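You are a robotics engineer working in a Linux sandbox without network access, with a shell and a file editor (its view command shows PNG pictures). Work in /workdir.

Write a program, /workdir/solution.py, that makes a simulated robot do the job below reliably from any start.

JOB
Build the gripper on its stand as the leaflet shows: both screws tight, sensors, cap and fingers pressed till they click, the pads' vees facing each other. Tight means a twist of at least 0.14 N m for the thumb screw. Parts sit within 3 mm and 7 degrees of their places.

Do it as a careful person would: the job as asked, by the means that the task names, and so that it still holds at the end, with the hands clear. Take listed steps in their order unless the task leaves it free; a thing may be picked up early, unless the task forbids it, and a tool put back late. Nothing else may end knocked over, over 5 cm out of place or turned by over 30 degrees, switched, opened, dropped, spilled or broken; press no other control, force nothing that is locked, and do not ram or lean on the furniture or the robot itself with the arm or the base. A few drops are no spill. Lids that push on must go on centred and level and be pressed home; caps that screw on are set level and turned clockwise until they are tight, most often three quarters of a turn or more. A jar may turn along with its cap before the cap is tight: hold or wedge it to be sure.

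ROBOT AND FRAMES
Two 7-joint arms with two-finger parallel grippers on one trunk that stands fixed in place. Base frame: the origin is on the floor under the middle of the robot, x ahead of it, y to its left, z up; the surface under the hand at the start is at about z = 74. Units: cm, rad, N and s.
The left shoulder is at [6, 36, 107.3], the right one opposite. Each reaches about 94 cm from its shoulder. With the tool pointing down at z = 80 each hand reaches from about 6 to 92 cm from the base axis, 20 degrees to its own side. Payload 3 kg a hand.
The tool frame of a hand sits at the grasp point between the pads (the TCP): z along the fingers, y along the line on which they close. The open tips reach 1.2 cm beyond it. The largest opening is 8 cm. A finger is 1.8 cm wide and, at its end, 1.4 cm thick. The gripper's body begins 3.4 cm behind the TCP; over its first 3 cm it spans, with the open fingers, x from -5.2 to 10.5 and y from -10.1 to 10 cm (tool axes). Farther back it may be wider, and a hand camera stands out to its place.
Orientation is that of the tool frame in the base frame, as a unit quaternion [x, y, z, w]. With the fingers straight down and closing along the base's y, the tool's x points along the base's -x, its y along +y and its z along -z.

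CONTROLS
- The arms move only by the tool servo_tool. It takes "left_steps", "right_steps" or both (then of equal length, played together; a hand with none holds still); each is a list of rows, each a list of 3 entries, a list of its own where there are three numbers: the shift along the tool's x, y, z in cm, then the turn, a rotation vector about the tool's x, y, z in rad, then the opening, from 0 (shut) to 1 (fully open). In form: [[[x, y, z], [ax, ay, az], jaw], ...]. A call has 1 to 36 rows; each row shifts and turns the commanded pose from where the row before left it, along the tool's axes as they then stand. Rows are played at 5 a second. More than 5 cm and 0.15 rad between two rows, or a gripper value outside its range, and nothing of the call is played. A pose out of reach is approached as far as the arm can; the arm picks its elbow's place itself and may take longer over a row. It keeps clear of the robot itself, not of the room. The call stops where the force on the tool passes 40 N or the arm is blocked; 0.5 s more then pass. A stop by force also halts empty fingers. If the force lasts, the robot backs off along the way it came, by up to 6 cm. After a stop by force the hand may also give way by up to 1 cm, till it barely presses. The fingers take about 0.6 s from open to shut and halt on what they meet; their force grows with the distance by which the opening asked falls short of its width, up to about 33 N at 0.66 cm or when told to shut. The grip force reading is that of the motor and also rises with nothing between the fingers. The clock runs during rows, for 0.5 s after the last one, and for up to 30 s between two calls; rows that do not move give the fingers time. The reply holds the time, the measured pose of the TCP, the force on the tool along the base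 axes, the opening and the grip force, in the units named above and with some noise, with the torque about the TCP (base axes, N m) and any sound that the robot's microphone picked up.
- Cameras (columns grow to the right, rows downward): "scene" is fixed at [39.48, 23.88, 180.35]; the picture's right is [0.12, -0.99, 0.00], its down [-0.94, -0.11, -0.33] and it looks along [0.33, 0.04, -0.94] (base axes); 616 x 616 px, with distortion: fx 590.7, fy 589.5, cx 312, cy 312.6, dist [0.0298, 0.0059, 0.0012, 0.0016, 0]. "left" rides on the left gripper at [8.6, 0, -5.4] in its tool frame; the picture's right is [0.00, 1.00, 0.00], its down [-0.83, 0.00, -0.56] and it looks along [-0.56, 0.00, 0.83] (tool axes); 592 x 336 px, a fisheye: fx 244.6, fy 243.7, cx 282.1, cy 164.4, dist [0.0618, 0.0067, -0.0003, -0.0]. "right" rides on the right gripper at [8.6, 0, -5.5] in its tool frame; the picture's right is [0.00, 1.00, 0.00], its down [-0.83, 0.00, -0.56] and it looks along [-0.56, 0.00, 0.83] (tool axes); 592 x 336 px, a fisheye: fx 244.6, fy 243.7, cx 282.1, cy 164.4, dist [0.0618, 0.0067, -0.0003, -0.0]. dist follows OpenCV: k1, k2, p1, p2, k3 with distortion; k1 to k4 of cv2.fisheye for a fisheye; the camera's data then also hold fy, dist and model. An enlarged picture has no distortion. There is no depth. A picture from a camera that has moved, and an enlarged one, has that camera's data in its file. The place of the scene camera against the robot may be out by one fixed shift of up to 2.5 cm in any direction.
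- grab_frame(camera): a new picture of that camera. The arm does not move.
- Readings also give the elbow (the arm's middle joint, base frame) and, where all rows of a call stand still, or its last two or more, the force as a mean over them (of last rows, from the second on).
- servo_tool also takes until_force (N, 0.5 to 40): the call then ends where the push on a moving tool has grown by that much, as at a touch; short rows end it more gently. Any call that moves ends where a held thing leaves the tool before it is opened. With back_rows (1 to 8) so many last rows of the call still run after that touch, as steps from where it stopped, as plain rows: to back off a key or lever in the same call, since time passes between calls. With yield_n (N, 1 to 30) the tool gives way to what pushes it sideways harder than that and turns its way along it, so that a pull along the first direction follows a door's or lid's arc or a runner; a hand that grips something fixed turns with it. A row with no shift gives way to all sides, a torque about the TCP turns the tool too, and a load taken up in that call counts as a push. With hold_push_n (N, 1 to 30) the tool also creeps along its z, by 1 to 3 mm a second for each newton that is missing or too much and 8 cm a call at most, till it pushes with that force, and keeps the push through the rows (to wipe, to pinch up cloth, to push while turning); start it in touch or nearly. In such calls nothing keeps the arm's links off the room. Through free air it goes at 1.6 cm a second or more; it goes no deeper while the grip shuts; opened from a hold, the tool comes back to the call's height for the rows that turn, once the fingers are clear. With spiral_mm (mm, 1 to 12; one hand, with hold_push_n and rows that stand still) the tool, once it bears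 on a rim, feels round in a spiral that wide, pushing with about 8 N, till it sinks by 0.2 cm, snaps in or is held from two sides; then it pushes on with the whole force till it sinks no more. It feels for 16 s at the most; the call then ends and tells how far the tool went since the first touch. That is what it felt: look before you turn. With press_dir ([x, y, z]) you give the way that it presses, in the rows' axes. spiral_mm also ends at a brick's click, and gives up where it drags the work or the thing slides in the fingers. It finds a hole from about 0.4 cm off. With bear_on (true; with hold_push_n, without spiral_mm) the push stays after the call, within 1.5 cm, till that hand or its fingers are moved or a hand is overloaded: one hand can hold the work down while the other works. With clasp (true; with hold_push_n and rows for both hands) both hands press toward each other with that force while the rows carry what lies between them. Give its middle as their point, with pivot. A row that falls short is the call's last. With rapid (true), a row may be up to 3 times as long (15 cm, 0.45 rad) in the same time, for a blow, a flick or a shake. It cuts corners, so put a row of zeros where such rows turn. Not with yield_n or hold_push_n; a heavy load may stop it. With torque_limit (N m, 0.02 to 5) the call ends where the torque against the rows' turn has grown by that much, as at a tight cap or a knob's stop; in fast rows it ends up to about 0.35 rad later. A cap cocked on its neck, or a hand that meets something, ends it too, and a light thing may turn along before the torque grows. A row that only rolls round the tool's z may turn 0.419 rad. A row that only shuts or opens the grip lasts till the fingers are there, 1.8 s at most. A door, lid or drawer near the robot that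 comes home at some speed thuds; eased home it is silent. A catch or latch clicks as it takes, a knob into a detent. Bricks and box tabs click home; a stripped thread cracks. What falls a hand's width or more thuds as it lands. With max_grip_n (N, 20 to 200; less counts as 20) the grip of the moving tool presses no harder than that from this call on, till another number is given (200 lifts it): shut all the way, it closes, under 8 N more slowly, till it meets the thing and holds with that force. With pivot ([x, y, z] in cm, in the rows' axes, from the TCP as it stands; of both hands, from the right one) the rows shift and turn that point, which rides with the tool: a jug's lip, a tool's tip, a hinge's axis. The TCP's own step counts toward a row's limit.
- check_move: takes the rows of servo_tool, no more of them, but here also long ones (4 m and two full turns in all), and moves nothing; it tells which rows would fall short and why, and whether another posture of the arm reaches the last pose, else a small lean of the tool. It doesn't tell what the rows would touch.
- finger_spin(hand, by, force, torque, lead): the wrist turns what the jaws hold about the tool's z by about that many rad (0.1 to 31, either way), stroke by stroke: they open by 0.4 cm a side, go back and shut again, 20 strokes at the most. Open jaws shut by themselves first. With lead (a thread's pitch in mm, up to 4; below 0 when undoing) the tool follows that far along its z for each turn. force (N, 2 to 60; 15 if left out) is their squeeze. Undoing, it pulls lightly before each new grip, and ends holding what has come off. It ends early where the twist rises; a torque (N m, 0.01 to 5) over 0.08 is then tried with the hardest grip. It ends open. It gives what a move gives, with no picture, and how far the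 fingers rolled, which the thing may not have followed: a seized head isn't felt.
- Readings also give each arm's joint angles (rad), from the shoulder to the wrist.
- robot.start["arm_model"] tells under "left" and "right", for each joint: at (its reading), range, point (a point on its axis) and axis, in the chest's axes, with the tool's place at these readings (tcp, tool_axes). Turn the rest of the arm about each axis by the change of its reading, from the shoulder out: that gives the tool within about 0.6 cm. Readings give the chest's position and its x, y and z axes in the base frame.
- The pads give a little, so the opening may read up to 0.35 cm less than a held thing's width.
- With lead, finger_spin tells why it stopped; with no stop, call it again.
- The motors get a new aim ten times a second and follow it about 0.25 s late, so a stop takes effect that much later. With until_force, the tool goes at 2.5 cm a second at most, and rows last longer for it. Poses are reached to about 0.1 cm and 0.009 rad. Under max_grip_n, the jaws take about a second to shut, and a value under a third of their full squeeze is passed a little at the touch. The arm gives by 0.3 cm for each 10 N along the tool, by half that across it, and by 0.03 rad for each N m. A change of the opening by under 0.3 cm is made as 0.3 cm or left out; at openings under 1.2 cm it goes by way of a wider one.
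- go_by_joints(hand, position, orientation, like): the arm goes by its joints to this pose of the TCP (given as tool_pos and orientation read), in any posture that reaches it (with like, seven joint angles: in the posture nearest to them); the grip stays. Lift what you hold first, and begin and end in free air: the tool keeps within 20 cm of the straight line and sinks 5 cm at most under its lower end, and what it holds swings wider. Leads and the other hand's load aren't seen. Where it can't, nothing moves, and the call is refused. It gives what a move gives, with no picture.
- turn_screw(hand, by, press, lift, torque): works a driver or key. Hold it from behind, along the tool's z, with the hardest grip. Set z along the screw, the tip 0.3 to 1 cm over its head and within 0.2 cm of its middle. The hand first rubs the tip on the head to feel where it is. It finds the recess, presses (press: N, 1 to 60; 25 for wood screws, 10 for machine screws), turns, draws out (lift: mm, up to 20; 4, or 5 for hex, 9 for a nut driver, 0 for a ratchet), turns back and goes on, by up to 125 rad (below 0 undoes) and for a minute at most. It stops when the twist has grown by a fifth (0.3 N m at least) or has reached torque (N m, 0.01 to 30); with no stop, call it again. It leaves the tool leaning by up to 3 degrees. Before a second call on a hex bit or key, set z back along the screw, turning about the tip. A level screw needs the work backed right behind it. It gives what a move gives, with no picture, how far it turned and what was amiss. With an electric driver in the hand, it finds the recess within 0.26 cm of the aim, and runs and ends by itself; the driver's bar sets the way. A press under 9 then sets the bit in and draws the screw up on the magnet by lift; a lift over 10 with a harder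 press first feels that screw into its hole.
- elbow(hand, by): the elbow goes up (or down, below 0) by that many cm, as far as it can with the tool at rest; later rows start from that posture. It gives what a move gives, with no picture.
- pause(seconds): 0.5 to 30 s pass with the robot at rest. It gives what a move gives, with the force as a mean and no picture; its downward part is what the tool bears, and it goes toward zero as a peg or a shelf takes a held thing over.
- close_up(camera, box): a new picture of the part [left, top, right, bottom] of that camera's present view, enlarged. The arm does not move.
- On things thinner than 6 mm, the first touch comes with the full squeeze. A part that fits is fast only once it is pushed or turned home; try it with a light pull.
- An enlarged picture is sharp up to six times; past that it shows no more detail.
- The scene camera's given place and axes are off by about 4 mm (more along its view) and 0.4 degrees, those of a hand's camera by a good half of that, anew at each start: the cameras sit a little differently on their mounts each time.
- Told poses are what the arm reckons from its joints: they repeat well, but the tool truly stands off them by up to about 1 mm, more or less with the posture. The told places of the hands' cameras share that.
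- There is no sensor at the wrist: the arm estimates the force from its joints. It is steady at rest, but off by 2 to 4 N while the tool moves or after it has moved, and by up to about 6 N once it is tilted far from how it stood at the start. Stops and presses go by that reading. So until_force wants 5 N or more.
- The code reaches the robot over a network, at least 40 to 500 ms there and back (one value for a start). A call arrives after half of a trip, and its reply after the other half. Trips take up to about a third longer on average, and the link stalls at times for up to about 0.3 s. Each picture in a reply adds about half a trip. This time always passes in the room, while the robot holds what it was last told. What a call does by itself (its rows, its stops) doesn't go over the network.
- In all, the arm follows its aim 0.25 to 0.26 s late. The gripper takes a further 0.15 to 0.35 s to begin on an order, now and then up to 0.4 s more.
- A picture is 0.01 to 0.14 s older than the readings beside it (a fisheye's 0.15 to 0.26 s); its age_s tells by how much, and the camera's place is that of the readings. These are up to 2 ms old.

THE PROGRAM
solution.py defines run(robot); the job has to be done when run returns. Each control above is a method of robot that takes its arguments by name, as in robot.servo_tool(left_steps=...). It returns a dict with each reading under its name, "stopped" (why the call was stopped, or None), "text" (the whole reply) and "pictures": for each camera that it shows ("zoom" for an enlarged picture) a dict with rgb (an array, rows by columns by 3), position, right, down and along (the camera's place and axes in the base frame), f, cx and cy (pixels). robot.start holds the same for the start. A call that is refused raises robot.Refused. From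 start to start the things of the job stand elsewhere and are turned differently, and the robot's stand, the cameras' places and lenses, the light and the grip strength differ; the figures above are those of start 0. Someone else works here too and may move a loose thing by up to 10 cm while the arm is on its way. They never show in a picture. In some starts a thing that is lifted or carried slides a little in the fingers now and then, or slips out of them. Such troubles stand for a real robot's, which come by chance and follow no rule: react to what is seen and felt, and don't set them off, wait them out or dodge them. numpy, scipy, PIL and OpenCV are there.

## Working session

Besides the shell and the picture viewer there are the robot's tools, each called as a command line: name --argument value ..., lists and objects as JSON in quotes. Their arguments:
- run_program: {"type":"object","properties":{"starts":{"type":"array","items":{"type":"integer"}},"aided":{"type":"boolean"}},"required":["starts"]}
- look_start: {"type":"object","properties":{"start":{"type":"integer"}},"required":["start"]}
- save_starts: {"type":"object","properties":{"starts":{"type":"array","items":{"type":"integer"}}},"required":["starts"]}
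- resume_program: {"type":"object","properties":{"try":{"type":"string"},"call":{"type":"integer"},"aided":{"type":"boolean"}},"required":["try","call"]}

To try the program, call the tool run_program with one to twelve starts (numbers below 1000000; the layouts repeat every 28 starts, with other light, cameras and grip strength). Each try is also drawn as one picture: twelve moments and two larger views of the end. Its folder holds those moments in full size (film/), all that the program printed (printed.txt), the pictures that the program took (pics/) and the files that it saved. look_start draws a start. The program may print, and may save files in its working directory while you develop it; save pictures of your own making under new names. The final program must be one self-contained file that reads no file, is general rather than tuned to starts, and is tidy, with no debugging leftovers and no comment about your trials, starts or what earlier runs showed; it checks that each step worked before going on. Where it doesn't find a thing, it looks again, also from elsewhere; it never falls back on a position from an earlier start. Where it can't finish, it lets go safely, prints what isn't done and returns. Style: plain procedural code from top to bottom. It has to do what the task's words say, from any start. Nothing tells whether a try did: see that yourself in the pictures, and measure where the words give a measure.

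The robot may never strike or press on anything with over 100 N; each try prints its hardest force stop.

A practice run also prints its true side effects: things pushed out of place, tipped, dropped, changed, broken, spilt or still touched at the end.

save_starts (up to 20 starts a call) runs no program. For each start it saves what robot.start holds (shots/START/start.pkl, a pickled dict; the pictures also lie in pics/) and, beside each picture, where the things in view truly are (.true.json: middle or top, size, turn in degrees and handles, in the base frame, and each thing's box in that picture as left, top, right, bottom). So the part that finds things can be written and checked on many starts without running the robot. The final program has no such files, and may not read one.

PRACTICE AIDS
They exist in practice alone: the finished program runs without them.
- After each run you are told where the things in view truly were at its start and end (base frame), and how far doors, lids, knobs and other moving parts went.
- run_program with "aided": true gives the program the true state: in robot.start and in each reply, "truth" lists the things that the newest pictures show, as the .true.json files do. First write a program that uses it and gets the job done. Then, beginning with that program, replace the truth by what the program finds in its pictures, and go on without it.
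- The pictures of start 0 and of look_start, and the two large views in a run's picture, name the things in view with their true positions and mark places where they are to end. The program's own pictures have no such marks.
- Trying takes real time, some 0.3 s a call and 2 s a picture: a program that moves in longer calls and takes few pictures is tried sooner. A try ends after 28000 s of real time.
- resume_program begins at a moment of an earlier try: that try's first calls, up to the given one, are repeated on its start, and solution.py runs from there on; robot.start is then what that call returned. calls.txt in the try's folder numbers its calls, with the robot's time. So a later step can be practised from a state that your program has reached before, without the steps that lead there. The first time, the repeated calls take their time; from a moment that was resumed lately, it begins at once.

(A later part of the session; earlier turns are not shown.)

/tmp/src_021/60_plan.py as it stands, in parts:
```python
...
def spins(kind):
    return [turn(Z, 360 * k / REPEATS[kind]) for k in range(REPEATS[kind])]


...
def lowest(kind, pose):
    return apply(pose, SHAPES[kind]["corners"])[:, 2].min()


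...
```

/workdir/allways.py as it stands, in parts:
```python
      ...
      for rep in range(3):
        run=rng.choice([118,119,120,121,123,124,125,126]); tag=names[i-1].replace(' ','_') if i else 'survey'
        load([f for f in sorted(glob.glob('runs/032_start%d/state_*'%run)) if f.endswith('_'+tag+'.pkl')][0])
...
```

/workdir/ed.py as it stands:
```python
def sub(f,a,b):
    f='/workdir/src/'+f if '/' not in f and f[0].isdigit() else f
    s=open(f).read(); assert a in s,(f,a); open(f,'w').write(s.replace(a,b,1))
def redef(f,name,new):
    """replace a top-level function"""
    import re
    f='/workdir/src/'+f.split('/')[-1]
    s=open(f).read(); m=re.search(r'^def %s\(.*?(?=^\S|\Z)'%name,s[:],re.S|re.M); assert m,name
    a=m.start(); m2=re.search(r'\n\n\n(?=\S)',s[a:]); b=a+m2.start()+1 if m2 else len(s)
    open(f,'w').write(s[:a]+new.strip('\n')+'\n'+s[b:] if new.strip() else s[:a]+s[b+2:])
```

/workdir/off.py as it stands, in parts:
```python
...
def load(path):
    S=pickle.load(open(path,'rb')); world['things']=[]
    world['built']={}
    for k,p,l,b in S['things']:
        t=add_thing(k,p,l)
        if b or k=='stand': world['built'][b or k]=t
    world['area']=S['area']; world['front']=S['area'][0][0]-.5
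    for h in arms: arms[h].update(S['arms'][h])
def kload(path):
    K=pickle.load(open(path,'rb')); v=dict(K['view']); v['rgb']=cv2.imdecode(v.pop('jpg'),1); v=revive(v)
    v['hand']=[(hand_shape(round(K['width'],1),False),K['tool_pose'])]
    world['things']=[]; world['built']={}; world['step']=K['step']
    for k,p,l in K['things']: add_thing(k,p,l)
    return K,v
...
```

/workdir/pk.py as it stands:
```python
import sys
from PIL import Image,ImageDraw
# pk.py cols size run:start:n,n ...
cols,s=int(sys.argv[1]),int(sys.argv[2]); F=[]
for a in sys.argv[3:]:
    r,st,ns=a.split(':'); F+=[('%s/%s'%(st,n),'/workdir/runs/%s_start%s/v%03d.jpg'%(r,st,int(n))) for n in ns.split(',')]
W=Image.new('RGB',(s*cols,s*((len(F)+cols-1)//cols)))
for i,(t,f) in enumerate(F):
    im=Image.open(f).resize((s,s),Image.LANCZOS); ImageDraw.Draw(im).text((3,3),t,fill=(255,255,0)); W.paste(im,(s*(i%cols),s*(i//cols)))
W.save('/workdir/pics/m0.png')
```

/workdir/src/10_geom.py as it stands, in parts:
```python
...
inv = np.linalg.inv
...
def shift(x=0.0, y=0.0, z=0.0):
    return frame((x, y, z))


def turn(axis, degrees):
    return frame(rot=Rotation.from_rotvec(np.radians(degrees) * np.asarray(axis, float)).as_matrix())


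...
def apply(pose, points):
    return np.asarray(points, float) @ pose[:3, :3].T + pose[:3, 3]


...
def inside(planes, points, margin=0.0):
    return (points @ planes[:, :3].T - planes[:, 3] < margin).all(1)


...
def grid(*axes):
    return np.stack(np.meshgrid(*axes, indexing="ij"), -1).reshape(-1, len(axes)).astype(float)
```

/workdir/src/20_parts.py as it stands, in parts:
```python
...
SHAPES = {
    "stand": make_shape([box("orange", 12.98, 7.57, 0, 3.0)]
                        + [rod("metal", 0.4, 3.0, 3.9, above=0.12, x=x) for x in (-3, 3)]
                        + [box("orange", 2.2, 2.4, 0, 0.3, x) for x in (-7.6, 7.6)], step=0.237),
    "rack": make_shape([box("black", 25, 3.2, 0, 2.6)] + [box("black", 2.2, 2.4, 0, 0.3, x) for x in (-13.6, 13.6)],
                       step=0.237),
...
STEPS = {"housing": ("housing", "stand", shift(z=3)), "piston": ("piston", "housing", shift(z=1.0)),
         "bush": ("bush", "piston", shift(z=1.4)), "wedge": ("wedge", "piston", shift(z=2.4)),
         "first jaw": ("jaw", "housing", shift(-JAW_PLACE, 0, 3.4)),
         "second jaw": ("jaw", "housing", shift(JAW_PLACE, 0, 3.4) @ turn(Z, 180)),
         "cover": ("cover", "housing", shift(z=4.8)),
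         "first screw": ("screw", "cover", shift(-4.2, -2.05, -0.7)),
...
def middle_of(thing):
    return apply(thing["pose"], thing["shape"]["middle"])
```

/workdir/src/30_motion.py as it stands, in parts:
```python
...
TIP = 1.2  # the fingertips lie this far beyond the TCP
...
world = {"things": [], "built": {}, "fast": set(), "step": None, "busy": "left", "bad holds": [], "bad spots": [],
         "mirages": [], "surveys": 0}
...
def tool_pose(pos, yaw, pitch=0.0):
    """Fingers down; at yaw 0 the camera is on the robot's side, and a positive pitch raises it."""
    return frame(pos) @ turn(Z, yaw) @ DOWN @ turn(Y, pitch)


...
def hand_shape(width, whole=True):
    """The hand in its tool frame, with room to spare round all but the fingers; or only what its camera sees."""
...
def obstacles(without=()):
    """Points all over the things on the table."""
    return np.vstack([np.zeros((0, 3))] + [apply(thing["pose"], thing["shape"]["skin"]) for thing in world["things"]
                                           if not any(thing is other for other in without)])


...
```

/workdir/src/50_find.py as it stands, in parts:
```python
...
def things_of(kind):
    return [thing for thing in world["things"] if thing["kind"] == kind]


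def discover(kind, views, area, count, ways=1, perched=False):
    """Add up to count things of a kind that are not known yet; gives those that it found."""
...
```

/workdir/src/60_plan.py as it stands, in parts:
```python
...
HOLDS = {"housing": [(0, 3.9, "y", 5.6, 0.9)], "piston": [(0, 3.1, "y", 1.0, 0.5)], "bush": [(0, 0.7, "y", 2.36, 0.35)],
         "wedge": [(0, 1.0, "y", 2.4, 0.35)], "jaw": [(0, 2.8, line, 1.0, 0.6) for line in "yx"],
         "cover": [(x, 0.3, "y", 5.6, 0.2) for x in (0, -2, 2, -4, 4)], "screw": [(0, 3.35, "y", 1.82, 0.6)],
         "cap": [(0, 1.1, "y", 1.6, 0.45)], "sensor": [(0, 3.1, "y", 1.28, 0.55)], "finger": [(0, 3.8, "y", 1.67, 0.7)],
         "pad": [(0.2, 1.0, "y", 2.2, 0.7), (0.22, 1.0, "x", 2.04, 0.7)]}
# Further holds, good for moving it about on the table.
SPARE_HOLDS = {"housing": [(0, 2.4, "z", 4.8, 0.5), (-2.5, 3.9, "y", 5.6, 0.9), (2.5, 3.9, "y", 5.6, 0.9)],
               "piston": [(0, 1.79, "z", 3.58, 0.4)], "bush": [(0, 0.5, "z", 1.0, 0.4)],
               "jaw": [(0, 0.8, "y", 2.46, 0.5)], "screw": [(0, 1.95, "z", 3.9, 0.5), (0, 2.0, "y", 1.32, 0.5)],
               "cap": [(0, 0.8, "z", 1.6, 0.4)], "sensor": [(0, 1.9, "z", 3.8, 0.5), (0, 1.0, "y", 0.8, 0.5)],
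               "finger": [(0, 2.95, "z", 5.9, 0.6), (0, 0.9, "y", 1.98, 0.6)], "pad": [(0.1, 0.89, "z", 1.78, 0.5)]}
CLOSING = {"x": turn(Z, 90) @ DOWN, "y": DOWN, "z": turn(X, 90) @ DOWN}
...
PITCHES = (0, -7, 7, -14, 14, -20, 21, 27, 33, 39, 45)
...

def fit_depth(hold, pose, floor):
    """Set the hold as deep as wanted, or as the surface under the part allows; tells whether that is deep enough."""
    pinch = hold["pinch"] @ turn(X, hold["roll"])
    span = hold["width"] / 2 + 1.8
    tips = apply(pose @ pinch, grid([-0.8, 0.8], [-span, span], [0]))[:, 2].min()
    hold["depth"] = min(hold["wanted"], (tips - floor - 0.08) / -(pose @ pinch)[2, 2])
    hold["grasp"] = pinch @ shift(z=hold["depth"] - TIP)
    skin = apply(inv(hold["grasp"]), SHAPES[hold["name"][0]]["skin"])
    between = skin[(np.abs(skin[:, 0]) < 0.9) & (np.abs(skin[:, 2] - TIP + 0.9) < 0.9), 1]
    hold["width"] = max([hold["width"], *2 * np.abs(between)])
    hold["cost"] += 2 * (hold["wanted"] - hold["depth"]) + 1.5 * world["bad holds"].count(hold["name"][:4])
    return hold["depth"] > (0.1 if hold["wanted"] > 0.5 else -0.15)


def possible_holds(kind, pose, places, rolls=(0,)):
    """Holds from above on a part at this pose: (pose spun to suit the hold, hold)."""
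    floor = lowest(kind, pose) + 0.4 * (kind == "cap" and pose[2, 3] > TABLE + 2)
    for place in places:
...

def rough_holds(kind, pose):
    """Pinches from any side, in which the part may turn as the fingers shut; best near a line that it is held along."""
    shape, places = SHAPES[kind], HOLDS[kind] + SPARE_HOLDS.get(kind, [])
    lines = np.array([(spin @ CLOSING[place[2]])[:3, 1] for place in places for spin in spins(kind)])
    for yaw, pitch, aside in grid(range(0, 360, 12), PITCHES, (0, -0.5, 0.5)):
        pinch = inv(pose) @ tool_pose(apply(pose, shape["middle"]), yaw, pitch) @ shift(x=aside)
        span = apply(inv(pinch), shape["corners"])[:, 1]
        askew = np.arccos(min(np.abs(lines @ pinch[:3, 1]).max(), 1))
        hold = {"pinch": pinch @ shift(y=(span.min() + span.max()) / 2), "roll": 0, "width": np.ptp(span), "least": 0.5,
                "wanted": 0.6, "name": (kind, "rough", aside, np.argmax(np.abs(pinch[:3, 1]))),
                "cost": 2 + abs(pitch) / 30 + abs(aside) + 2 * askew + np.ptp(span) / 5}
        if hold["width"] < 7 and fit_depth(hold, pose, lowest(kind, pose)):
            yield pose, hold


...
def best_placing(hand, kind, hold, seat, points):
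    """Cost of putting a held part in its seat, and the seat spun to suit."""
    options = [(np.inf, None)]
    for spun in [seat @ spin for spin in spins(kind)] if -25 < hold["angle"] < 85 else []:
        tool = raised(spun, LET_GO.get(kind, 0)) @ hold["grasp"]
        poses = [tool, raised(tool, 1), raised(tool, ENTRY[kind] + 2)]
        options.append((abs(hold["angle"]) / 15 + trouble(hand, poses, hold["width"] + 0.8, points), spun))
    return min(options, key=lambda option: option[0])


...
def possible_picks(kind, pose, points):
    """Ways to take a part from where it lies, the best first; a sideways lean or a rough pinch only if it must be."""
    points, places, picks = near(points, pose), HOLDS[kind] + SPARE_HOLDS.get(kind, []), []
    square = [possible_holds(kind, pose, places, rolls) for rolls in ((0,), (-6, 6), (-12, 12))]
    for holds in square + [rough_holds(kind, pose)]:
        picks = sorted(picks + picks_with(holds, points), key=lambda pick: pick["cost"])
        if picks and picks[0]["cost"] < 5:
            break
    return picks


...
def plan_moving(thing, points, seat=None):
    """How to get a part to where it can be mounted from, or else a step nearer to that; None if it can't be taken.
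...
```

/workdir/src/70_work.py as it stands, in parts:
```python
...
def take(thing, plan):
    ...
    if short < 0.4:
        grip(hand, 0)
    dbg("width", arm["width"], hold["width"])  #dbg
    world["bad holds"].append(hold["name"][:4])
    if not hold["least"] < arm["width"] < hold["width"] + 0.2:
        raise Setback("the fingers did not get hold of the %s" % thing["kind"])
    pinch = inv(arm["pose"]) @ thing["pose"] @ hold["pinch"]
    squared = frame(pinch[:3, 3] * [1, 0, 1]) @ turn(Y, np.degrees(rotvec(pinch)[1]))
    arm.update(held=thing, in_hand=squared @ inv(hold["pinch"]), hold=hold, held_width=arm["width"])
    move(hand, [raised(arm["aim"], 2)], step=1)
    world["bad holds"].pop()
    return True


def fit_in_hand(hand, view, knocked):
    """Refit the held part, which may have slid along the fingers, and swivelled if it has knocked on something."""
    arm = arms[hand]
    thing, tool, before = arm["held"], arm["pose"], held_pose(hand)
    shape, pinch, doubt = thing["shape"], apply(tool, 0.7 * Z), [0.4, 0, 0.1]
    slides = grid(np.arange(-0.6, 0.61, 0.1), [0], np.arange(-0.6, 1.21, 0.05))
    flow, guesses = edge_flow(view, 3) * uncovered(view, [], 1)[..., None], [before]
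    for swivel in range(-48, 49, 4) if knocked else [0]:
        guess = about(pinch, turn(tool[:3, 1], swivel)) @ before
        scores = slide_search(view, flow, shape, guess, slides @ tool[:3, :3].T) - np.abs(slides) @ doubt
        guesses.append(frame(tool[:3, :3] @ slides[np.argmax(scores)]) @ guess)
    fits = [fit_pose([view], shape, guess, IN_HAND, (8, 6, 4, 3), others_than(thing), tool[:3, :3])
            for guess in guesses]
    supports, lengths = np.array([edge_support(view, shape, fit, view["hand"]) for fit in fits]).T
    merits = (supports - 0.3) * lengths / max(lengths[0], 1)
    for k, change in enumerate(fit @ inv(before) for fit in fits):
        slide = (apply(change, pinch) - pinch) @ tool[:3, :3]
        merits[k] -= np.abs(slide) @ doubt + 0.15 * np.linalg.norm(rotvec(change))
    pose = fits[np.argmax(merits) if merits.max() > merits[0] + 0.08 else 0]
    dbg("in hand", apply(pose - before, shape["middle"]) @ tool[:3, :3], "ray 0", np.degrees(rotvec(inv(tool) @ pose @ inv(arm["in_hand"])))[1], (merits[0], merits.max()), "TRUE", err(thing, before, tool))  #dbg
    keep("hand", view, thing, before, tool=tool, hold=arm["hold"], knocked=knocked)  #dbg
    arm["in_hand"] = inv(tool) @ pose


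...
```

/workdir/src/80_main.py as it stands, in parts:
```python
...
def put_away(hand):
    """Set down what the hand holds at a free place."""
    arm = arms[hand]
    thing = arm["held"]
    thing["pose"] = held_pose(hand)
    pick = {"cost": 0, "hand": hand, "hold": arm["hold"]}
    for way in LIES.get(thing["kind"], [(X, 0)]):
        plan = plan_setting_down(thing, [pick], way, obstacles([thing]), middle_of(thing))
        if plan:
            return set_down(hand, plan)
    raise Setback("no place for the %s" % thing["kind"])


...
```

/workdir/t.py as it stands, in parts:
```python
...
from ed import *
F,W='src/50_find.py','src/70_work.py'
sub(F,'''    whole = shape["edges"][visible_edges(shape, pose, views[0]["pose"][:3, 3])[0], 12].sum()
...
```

```bash
cd /workdir; for s in 0 3 10; do echo == $s; grep -A22 'DROP housing' runs/033_start$s/log.txt | grep -v refit | cut -c1-170 | head -16; done; echo == 17;  grep -A22 'DROP bush' runs/033_start17/log.txt | grep -v refit | cut -c1-170 | head -8
```

```text
== 0
37:2 !! DROP housing 6.04
37:2 !! SETBACK dropped housing [73.77 30.72 86.06]
43:2 gone screw .03
43:4 missing []
43:4 >> moving the housing left (housing 0 2.40 z 180 -135) [60.8 35.42]
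45:4 look housing (.67 .67) [ .03 -.03 .03] TRUE ([-.06 .01 -0. ] 90)
47:5 at part [ .07 .03 -1.25] True
47:5 width 6.30 4.80
47:5 !! SETBACK the fingers did not get hold of the housing [82.27 36.18 78.23]
54:7 missing []
54:7 >> moving the housing left (housing 0 2.40 z 180 -135) [60.8 35.42]
56:7 look housing (.70 .70) [ .05 -0. .02] TRUE ([-.07 -.09 0. ] 90)
58:8 at part [ .06 .03 -1.33] True
58:8 width 6.30 4.80
58:8 !! SETBACK the fingers did not get hold of the housing [82.33 36.22 78.28]
65:10 missing []
== 3
37:2 !! DROP housing 10.47
37:2 !! SETBACK dropped housing [66.91 18.98 85.91]
43:2 gone piston .08
43:4 missing []
43:4 >> moving the housing left (housing 0 2.40 z 180 -135) [82.2 32.5]
45:4 look housing (.85 .85) [-.25 .08 -.03] TRUE ([.04 .02 .08] 90)
47:5 at part [ .1 -.03 -1.31] True
47:5 width 6.30 4.80
47:5 !! SETBACK the fingers did not get hold of the housing [63.54 21.74 78.21]
54:7 missing []
54:7 >> moving the housing left (housing 0 2.40 z 180 -135) [82.2 32.5]
56:7 look housing (.85 .85) [-.17 .01 -.01] TRUE ([.07 .02 .08] 90)
58:8 at part [ .08 .03 -1.41] True
58:8 width 6.30 4.80
58:8 !! SETBACK the fingers did not get hold of the housing [63.48 21.64 78.27]
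65:10 missing []
== 10
47:3 !! DROP housing 3.33
47:3 !! SETBACK dropped housing [76.16 8.17 85.98]
53:3 gone sensor .28
53:3 gone jaw .01
53:3 gone piston .01
66:5 missing []
66:5 >> moving the housing left (housing 0 2.40 z 0 -135) [62.3 30. ]
69:5 look housing (.80 .80) [-.05 .06 -.11] TRUE ([ .02 -.08 .12] 90)
71:6 at part [ .05 .01 -1.25] True
71:6 width 6.29 4.80
71:6 !! SETBACK the fingers did not get hold of the housing [66.59 6.35 78.11]
77:6 gone piston .38
90:8 missing []
90:8 >> moving the housing left (housing 0 2.40 z 0 -135) [62.3 30. ]
93:8 look housing (.80 .80) [-.08 .09 -.12] TRUE ([-.03 -.07 .14] 90)
95:9 at part [-.03 -.06 -1.4 ] True
== 17
125:17 !! DROP bush 3.55
125:17 !! SETBACK dropped bush [77.59 18.64 86.04]
131:19 in seat? (-.00 -.03) TRUE ([-.3 3.5 1.62] 141)
149:21 missing []
149:21 !! SETBACK the bush cannot be taken [76.92 15.29 94.56]
155:23 missing []
155:23 !! SETBACK the bush cannot be taken [76.77 15.51 94.58]
161:25 missing []
```

```bash
cd /workdir; grep -v refit runs/033_start6/log.txt | tail -n 52 | cut -c1-190
```

```text
167:27 down [.1 .03 .08] [-.9 2.1 5.2] []
170:27 confirm jaw .61 0 [ .08 -0. 0. ] TRUE ([.16 0. .04] 0)
170:28 >> jaw right (jaw 0 2.80 x 0 0)
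173:28 look jaw (.83 .83) [ .22 -.05 -.07] TRUE ([-.14 -.12 .01] 0)
175:29 at part [ .05 .04 -.06] False
176:29 width .95 1.00
179:29 !! DROP jaw 10.44
179:29 !! SETBACK dropped second jaw [76.18 -1.61 90.04]
185:31 missing []
185:31 >> moving the jaw right (jaw 0 2.80 x 0 -90) [61.16 -.76]
187:31 look jaw (.83 .83) [-.07 .02 -.03] TRUE ([-.11 -.08 .02] 90)
189:32 at part [.02 .08 0. ] False
190:32 width .95 1.59
192:32 ** servo_tool [] row 28 (right hand): the held thing left the tool; the commanded pose is now the measured one
192:32 !! SETBACK the jaw slipped out of the fingers [58.68 .74 77.46]
198:34 missing []
198:34 >> jaw right (jaw 0 2.80 x 180 70)
200:34 look jaw (.84 .84) [ .01 -.11 .03] TRUE ([-.13 .05 -.03] 90)
202:35 at part [-.05 -.05 -0. ] False
203:35 width 1.43 1.45
204:35 sighting .11 [ .76 -0. 2.06]
207:35 in hand [ 0. -.04 -.02] ray 0 -.45 (.34 .34) TRUE ([ .02 -.01 -.13] 0)
209:36 entry [-.04 -.04 1.82]
210:36 down [-.06 -.04 1.38] [-3.1 -.6 1.2] ['row 4 (right hand): FORCE']
211:36 spiral [-.39 .15 1.29] [-.9 -3.5 10.2] ['the right went: [-.44, .18, -.04]']
212:36 sighting .11 [ .74 -.01 2.07]
214:36 in hand [-.04 -.04 -.01] ray 0 -13.78 (.20 .38) TRUE ([ .03 .03 -.14] 14)
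216:37 entry [-.16 .01 1.76]
217:37 down [-.19 .04 1.34] [-3.2 -.6 2.2] ['row 4 (right hand): FORCE']
218:37 spiral [ .29 -.13 .68] [-3.9 1.1 3.5] ['the right went: [.34, -.22, -.64]', 'row 4 (right hand): SANK']
219:37 sighting .11 [ .23 -0. 2.19]
221:37 in hand [-.01 -.03 -.05] ray 0 -10.33 (.10 .44) TRUE ([ .04 .06 -.14] 11)
223:38 entry [.13 .04 1.84]
224:38 down [.15 .05 1.37] [-4. .1 3.8] ['row 3 (right hand): FORCE']
225:38 spiral [-.18 .11 .64] [-4.6 -.1 2.6] ['the right went: [-.36, .04, -.73]', 'row 4 (right hand): SANK']
226:38 !! SETBACK the jaw does not go in [70.85 7.95 85.54]
228:38 ** servo_tool [] row 13 (right hand): the force on the tool passed its limit at 40 N (the readings are from after the stop); the commanded pose is now the m
228:38 !! SETBACK the right hand met something [68.79 24.5 79.16]
231:38 !! SETBACK the right hand fell short [59.29 24.85 79.2 ]
235:38 untangle right [ 6. -24. -26. 149. -13. 53. -10.]
239:38 !! SETBACK the right hand fell short [ 57.83 -35.87 79.07]
242:38 untangle right [-13. -21. -7. 149. -3. 52. -18.]
246:38 !! SETBACK the right hand fell short [ 75.11 -31.56 79.02]
249:38 untangle right [-14. -21. -6. 149. -3. 52. -19.]
253:38 ** servo_tool [] row 2 (right hand): the force on the tool passed its limit at 46 N (the readings are from after the stop); the commanded pose is now the me
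253:38 !! SETBACK the right hand met something [ 57.36 -11.91 79.2 ]
256:38 !! SETBACK the right hand fell short [59.29 7.76 79.17]
259:38 untangle right [-16. -21. -5. 149. -2. 52. -19.]
263:38 ** servo_tool [] row 3 (right hand): the force on the tool passed its limit at 43 N (the readings are from after the stop); the commanded pose is now the me
263:38 !! SETBACK the right hand met something [ 57.84 -36.2 79.05]
266:38 !! SETBACK the right hand fell short [ 75.02 -31.07 79.07]
267:38 ** servo_tool [] row 31 (right hand): the arm was blocked; the commanded pose is now the measured one
```

```bash
cd /workdir; python3 pk.py 4 400 033:0:4 033:3:4 033:10:5 033:17:17,18,19,20 033:6:34,35,36,37; sed -n '245,290p' runs/033_start6/calls.txt | cut -c1-200 | head -20
```

```text
245 595.1 s servo_tool
246 596.3 s servo_tool
247 597.5 s servo_tool
248 605.4 s servo_tool
249 606.7 s servo_tool
250 607.5 s go_by_joints
251 615.4 s servo_tool
252 618.6 s servo_tool
253 619.6 s servo_tool
254 621.4 s servo_tool
255 628.4 s servo_tool
256 629.5 s servo_tool
257 631.3 s servo_tool
258 639.2 s servo_tool
259 643.2 s servo_tool
260 644.0 s go_by_joints
261 652.0 s servo_tool
262 654.0 s servo_tool
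263 655.0 s servo_tool
264 656.8 s servo_tool
```

View /workdir/pics/m0.png

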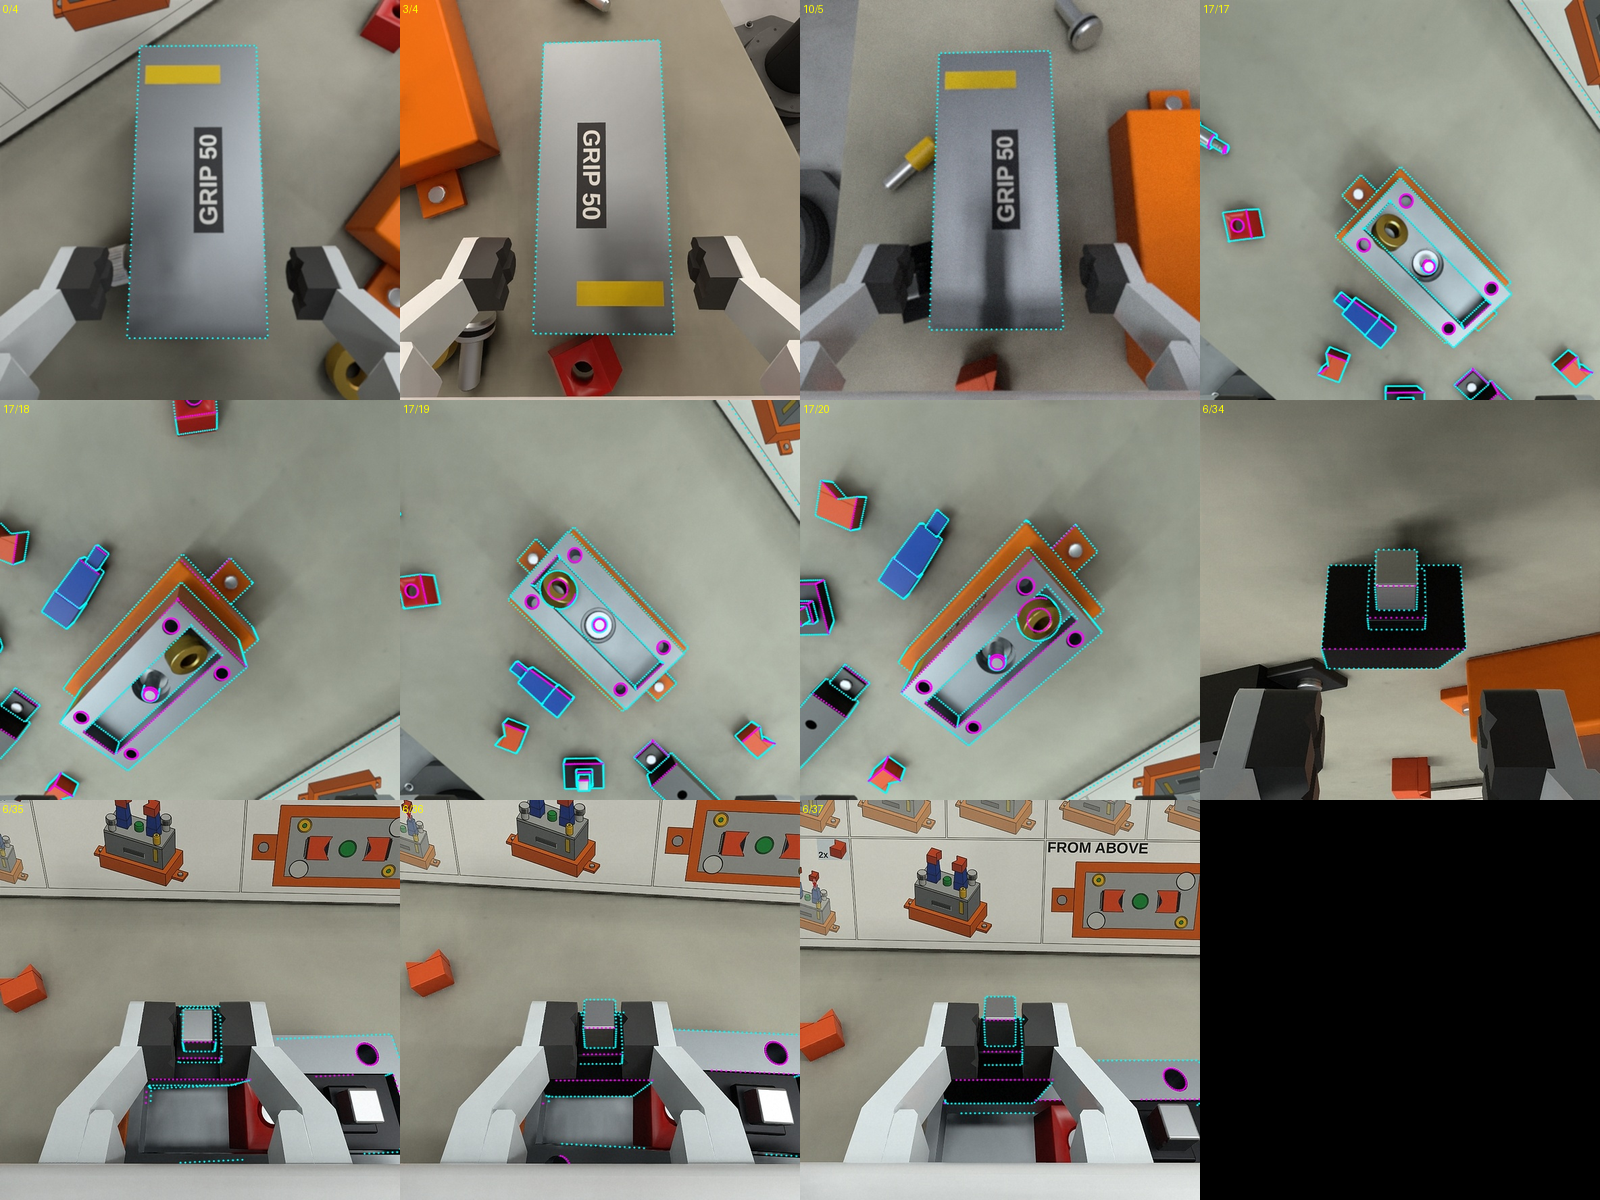

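```bash
cd /workdir; grep -H -E '>> (pad|jaw|bush|wedge|piston|cap|housing|cover) ' runs/03*/log.txt runs/02[6-9]*/log.txt | awk '{a=$NF; gsub(/\)/,"",a); if (a>40||a<-21) print}' | cut -c1-120; grep -E '^20[4-9]|^21[0-9]' runs/033_start6/log.txt | grep refit; grep -v refit runs/033_start13/log.txt | grep -A7 -E 'DROP' | grep -E 'DROP|>>|SETBACK the|in seat' | cut -c1-130
```

```text
runs/031_start1/log.txt:399:67 >> pad right (pad .22 1.00 x 180 83)
runs/031_start19/log.txt:330:55 >> pad left (pad .22 1.00 x 180 -14)
runs/031_start24/log.txt:93:14 >> jaw left (jaw 0 2.80 x 0 -14)
runs/031_start26/log.txt:397:58 >> pad left (pad .20 1.00 y 180 7)
runs/031_start5/log.txt:85:8 >> piston left (piston 0 3.10 y 0 7)
runs/031_start5/log.txt:89:9 >> piston left (piston 0 3.10 y 0 7)
runs/031_start5/log.txt:142:21 >> jaw right (jaw 0 2.80 x 0 -20)
runs/031_start5/log.txt:169:26 >> jaw right (jaw 0 2.80 x 0 -20)
runs/031_start5/log.txt:172:27 >> jaw right (jaw 0 2.80 x 0 -20)
runs/031_start5/log.txt:411:67 >> pad left (pad .22 1.00 x 0 7)
runs/032_start119/log.txt:206:34 >> cap left (cap 0 1.10 y 0 7)
runs/032_start121/log.txt:122:19 >> jaw right (jaw 0 2.80 x 0 -20)
runs/032_start121/log.txt:240:40 >> cap right (cap 0 1.10 y 0 -14)
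runs/032_start122/log.txt:117:20 >> jaw right (jaw 0 2.80 x 0 -14)
runs/032_start125/log.txt:42:4 >> piston right (piston 0 3.10 y 0 7)
runs/033_start13/log.txt:42:4 >> piston right (piston 0 3.10 y 0 7)
runs/033_start6/log.txt:198:34 >> jaw right (jaw 0 2.80 x 180 70)
runs/026_start10/log.txt:129:22 >> jaw right (jaw 0 2.80 x 0 -14)
runs/026_start13/log.txt:42:4 >> piston right (piston 0 3.10 y 0 7)
runs/026_start9/log.txt:138:26 >> jaw right (jaw 0 2.80 x 0 -20)
runs/026_start9/log.txt:229:41 >> cap right (cap 0 1.10 y 0 -14)
runs/027_start14/log.txt:213:35 >> cap left (cap 0 1.10 y 0 7)
runs/027_start15/log.txt:226:40 >> cap left (cap 0 1.10 y 0 7)
runs/027_start17/log.txt:129:19 >> jaw right (jaw 0 2.80 x 180 45)
runs/027_start17/log.txt:354:55 >> pad left (pad .20 1.00 y 0 -14)
runs/028_start17/log.txt:141:20 >> jaw right (jaw 0 2.80 x 180 45)
runs/028_start24/log.txt:92:14 >> jaw left (jaw 0 2.80 x 0 -14)
runs/028_start24/log.txt:117:18 >> jaw left (jaw 0 2.80 y 0 -20)
runs/028_start27/log.txt:121:18 >> jaw right (jaw 0 2.80 x 0 7)
207:35 refit housing [ .01 -.03 0. ] 2.52 .59 100
214:36 refit housing [ .12 .14 -0. ] -1.99 .89 71
64:8 !! DROP bush 6.56
70:10 in seat? (-.01 -.01) TRUE ([-1.51 25.33 -4.67] 90)
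83:10 >> moving the bush left (bush 0 .50 z 0 -90) [67.53 14.75]
135:19 !! DROP wedge 5.65
141:21 in seat? (-.05 .00) TRUE ([1.6 5.42 1.43] 0)
158:23 >> wedge right (wedge 0 1.00 y 0 0)
180:27 !! DROP jaw 5.70
186:29 >> jaw right (jaw 0 2.80 y 0 0)
241:38 !! DROP jaw 6.25
247:40 >> moving the jaw right (jaw 0 2.80 x 0 70) [67.14 12.56]
258:41 >> jaw right (jaw 0 2.80 x 0 0)
280:45 !! DROP cover 6.47
286:47 >> cover left (cover 0 .30 y 0 0)
308:51 !! DROP screw 9.06
314:53 >> screw right (screw 0 3.35 y 0 60)
316:54 >> screw right (screw 0 3.35 y 0 60)
318:55 >> screw right (screw 0 3.35 y 0 60)
351:60 !! DROP screw 4.33
357:62 >> moving the screw right (screw 0 1.95 z 0 -104) [ 74.6 -23.08]
367:63 >> screw right (screw 0 3.35 y 0 60)
419:72 !! DROP sensor 6.11
426:74 >> sensor right (sensor 0 3.10 y 0 83)
466:79 !! DROP sensor 10.01
472:81 >> moving the sensor left (sensor 0 1.90 z 0 -104) [67.7 15. ]
482:82 >> sensor left (sensor 0 3.10 y 0 76)
```

```bash
cd /workdir; cat > /tmp/e.py <<'EOF'
import sys; sys.path.insert(0,'/workdir')
from ed import *
redef('60_plan.py','fit_depth','''
def fit_depth(hold, pose, floor):
    """Set the hold as deep as wanted, or as the surface under the part allows. Tells whether that is deep enough,
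    and whether the part then keeps clear of the hand's body."""
    pinch, wanted = hold["pinch"] @ turn(X, hold["roll"]), hold["wanted"]
    span = hold["width"] / 2 + 1.8
    tips = apply(pose @ pinch, grid([-0.8, 0.8], [-span, span], [0]))[:, 2].min()
    hold["depth"] = min(wanted, (tips - floor - 0.08) / -(pose @ pinch)[2, 2])
    hold["grasp"] = pinch @ shift(z=hold["depth"] - TIP)
    skin = apply(inv(hold["grasp"]), SHAPES[hold["name"][0]]["skin"])
    between = skin[(np.abs(skin[:, 0]) < 0.9) & (np.abs(skin[:, 2] - TIP + 0.9) < 0.9), 1]
    hold["width"] = max([hold["width"], *2 * np.abs(between)])
    hold["cost"] += 2 * (wanted - hold["depth"]) + 1.5 * world["bad holds"].count(hold["name"][:4])
    behind = skin[skin[:, 2] < -3]
    fouls = len(behind) and any(inside(solid["planes"], behind).any() for solid in hand_shape(1.0)["solids"][6:])
    return hold["depth"] > (0.1 if wanted > 0.5 else min(-0.15, wanted - 0.3)) and not fouls
''')
redef('60_plan.py','rough_holds','''
def rough_holds(kind, pose, reach):
    """Pinches from any side on what lies within reach of the part's top; it may turn as the fingers shut on it.
    They are best near a line that the part is held along."""
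    places, skin = HOLDS[kind] + SPARE_HOLDS.get(kind, []), apply(pose, SHAPES[kind]["skin"])
    lines = np.array([(spin @ CLOSING[place[2]])[:3, 1] for place in places for spin in spins(kind)])
    skin = skin[skin[:, 2] > skin[:, 2].max() - reach]
    for yaw, pitch, aside in grid(range(0, 360, 12), PITCHES, (0, -0.5, 0.5)):
        pinch = inv(pose) @ tool_pose((skin.min(0) + skin.max(0)) / 2, yaw, pitch) @ shift(x=aside)
        span = apply(inv(pose @ pinch), skin)[:, 1]
        askew = np.arccos(min(np.abs(lines @ pinch[:3, 1]).max(), 1))
        hold = {"pinch": pinch @ shift(y=(span.min() + span.max()) / 2), "roll": 0, "width": np.ptp(span), "least": 0.5,
                "wanted": min(0.6, reach / 2), "name": (kind, reach, aside, np.argmax(np.abs(pinch[:3, 1]))),
                "cost": 2 + 1 / reach + abs(pitch) / 30 + abs(aside) + 2 * askew + np.ptp(span) / 5}
        if hold["width"] < 7 and fit_depth(hold, pose, lowest(kind, pose)):
            yield pose, hold
''')
sub('60_plan.py','for holds in square + [rough_holds(kind, pose)]:','for holds in square + [rough_holds(kind, pose, reach) for reach in (20, 1.2, 0.8, 0.5)]:')
sub('60_plan.py','''SPARE_HOLDS = {"housing": [(0, 2.4, "z", 4.8, 0.5), (-2.5, 3.9, "y", 5.6, 0.9), (2.5, 3.9, "y", 5.6, 0.9)],''',
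'''SPARE_HOLDS = {"housing": [(0, 2.4, "z", 4.8, -1.2), (0, 2.4, "y", 5.6, -0.6)]
               + [(x, 3.9, "y", 5.6, 0.9) for x in (-4, -2.5, 2.5, 4)],''')
sub('60_plan.py','''    options = [(np.inf, None)]
    for spun in [seat @ spin for spin in spins(kind)] if -25 < hold["angle"] < 85 else []:''','''    options, steepest = [(np.inf, None)], 85 if kind in ("screw", "sensor", "finger") else 47
    for spun in [seat @ spin for spin in spins(kind)] if -25 < hold["angle"] < steepest else []:''')
sub('80_main.py','''    pick = {"cost": 0, "hand": hand, "hold": arm["hold"]}
''','''    pick = {"cost": 0, "hand": hand, "hold": {"pinch": inv(arm["in_hand"]), "depth": TIP, "width": arm["width"]}}
''')
sub('70_work.py',', hold=hold, held_width',', held_width')
sub('70_work.py',', hold=arm["hold"], knocked',', knocked')
EOF
python3 /tmp/e.py; grep -n '"hold"\]' src/70_work.py | head
sed -i 's/    if kind not in LIES or step.startswith(.second.): continue/    if kind not in LIES or step.startswith("second") or (sys.argv[2:] and kind not in sys.argv[2:]): continue/; s/run=rng.choice(\[118,119,120,121,123,124,125,126\])/run=rng.choice([118,119,120,121,123,124,125,126])/' allways.py
(python3 allways.py 2 housing pad | cut -c1-250 > /tmp/a.txt &
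cat > /tmp/b.py <<'EOF'
exec(open('off.py').read())
f=sorted(glob.glob('runs/033_start17/k_perch*'))[:2]; V=[kload(x)[1] for x in f]; K=kload(f[0])[0]
S=pickle.load(open(sorted(glob.glob('runs/033_start17/state_*'))[0],'rb')); world['area']=S['area']; world['front']=S['area'][0][0]-.5
m=K['pose'][:2]; b=discover('bush',V,(m-16,m+16),1,9,True)[0]; print(middle_of(b),b['pose'][:3,2])
t=time.time(); P=possible_picks('bush',b['pose'],obstacles([b])); print(time.time()-t,len(P))
for p in P[:5]: print(p['cost'],p['hand'],p['hold']['name'],p['hold']['width'],(p['pose']@p['hold']['grasp'])[:3,1:].T)
p=plan_moving(b,obstacles([b]),things_of('piston')[0]['pose']@STEPS['bush'][2]); print(time.time()-t,p and (p['hold']['name'],p['rest'][:3,2:].T))
EOF
python3 /tmp/b.py; wait); cat /tmp/a.txt
```

```text
61:    hand, hold = plan["hand"], plan["hold"]
352:    picks = [(pick["hand"], pick["opening"], inv(belongs()) @ pick["pose"] @ pick["hold"]["grasp"])
354:             if abs((pick["pose"] @ pick["hold"]["grasp"])[:3, 1] @ channel()) > 0.95]
[76.69 18.62 81.46] [0.09 0.04 1.  ]
11.472326040267944 0
23.939677476882935 None
housing X 0 125 [-14.  17.] 0s MOUNT
housing X 0 120 [-3. 22.] 0s MOUNT
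housing X 0 118 [-14.  16.] 0s MOUNT
housing X 90 123 [ 1. 20.] 4s l (0, 2.4, 'z', 0, -141) l51 t0 z0.0 | l (0, 3.9, 'y', 0, -45) l35 t9 z1.0 | MOUNT
housing X 90 119 [  7. -13.] 2s r (0, 2.4, 'z', 0, 160) l64 t175 z0.0 | r (0, 3.9, 'y', 0, -45) l35 t9 z1.0 | MOUNT
housing X 90 125 [-6. 20.] 3s l (0, 2.4, 'z', 180, -141) l51 t180 z0.0 | l (0, 3.9, 'y', 0, -45) l35 t9 z1.0 | MOUNT
housing X 180 119 [  6. -13.] 2s r (0, 2.4, 'y', 0, 160) l65 t175 z0.0 | r (0, 3.9, 'y', 0, -45) l35 t9 z1.0 | MOUNT
housing X 180 118 [ 7. 18.] 2s l (0, 2.4, 'y', 0, -141) l46 t4 z0.0 | l (0, 3.9, 'y', 0, -45) l35 t9 z1.0 | MOUNT
housing X 180 123 [-0. 14.] 3s l (0, 2.4, 'y', 0, 166) l66 t170 z0.0 | l (0, 3.9, 'y', 0, -45) l35 t9 z1.0 | MOUNT
housing Y 90 126 [ 7. 15.] 0s l (4, 3.9, 'y', 0, 70) l65 t4 z1.0 | MOUNT
housing Y 90 119 [  7. -16.] 0s l (4, 3.9, 'y', 0, 70) l65 t4 z1.0 | MOUNT
housing Y 90 119 [  8. -14.] 0s l (4, 3.9, 'y', 0, 70) l65 t4 z1.0 | MOUNT
pad X 0 118 [-12. -18.] 0s MOUNT
pad X 0 121 [  8. -10.] 0s MOUNT
pad X 0 125 [  5. -20.] 0s MOUNT
pad X 90 123 [-5. 13.] 1s l (0.22, 1.0, 'x', 0, 70) l50 t19 z1.0 | MOUNT
pad X 90 121 [ 6. 22.] 0s l (0.22, 1.0, 'x', 0, 76) l51 t25 z1.0 | MOUNT
pad X 90 119 [-8. 21.] 0s l (0.22, 1.0, 'x', 180, -51) l26 t24 z1.0 | MOUNT
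pad X -90 126 [ 1. 12.] 7s l (0.22, 1.0, 'x', 0, -97) l7 t0 z0.0 | r (0.22, 1.0, 'x', 180, 70) l50 t19 z1.0 | MOUNT
pad X -90 121 [-11.   9.] 2s l (0.22, 1.0, 'x', 0, -83) l6 t0 z0.0 | r (0.22, 1.0, 'x', 180, 76) l51 t25 z1.0 | MOUNT
pad X -90 126 [-10.   7.] 6s l (0.1, 0.89, 'z', 180, 0) l0 t0 z0.0 | r (0.22, 1.0, 'x', 180, 70) l50 t19 z1.0 | MOUNT
pad Y 90 119 [  4. -11.] 1s l (0.2, 1.0, 'y', 0, -45) l25 t19 z1.0 | MOUNT
pad Y 90 125 [-12. -11.] 1s r (0.2, 1.0, 'y', 0, -45) l25 t19 z1.0 | MOUNT
pad Y 90 123 [  3. -21.] 1s r (0.2, 1.0, 'y', 180, 70) l50 t19 z1.0 | MOUNT
pad Y -90 124 [7. 2.] 14s l (0.5, (-0.5), np.int64(2)) l6 t0 z0.0 | l (0.2, 1.0, 'y', 0, 70) l50 t19 z1.0 | MOUNT
pad Y -90 123 [-6. 21.] 0s l (0.2, 1.0, 'y', 0, 70) l50 t19 z1.0 | MOUNT
pad Y -90 124 [-11. -17.] 1s r (0.2, 1.0, 'y', 0, 76) l51 t25 z1.0 | MOUNT
pad X 180 121 [-4. 15.] 1s l (0.22, 1.0, 'x', 0, -135) l25 t19 z0.0 | r (0.22, 1.0, 'x', 0, -51) l26 t24 z1.0 | MOUNT
pad X 180 125 [-11. -12.] 2s l (0.22, 1.0, 'x', 0, 160) l50 t19 z0.0 | l (0.22, 1.0, 'x', 0, 70) l50 t19 z1.0 | MOUNT
pad X 180 121 [  5. -18.] 3s r (0.2, 1.0, 'y', 180, 160) l50 t19 z0.0 | l (0.1, 0.89, 'z', 180, 135) l25 t19 z0.0 | r (0.22, 1.0, 'x', 0, 76) l51 t25 z1.0 | MOUNT
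```

```bash
cd /workdir; ls; ls src; wc -l src/*; cat build.sh final.sh; ls runs | tail -20
```

```text
allways.py
build.sh
bundle.py
chaos.py
conv.py
det.py
det.sh
ed.py
ex.py
ex_common.py
ex_lib.py
final.sh
fingfit.py
hand.sh
hand_eval.py
last.sh
lint.py
measure.py
mont.py
off.py
perch.py
pert.sh
pert_eval.py
pics
pk.py
pl.py
pl.sh
rel.sh
rel_eval.py
res.py
runs
seat_eval.py
seat_rep.py
shots
solution.py
src
src_031
st.py
start0
t.py
v.py
var1.py
10_geom.py
20_parts.py
30_motion.py
40_camera.py
50_find.py
60_plan.py
70_work.py
80_main.py
  344 src/10_geom.py
   86 src/20_parts.py
  240 src/30_motion.py
   71 src/40_camera.py
  310 src/50_find.py
  289 src/60_plan.py
  368 src/70_work.py
  278 src/80_main.py
 1986 total
#!/bin/bash
cd /workdir
if [ -n "$1" ]; then cat $(ls src/[1-8]*.py) $@ > solution.py; else cat src/*.py > solution.py; fi
python3 -c "import ast;ast.parse(open('solution.py').read())"
#!/bin/bash
cd /workdir
cat src/[1-8]*.py | grep -v '#dbg$' > solution.py
python3 lint.py solution.py
031_start26
031_start3
031_start4
031_start5
032_start114
032_start118
032_start119
032_start120
032_start121
032_start122
032_start123
032_start124
032_start125
032_start126
033_start0
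033_start10
033_start13
033_start17
033_start3
033_start6
```

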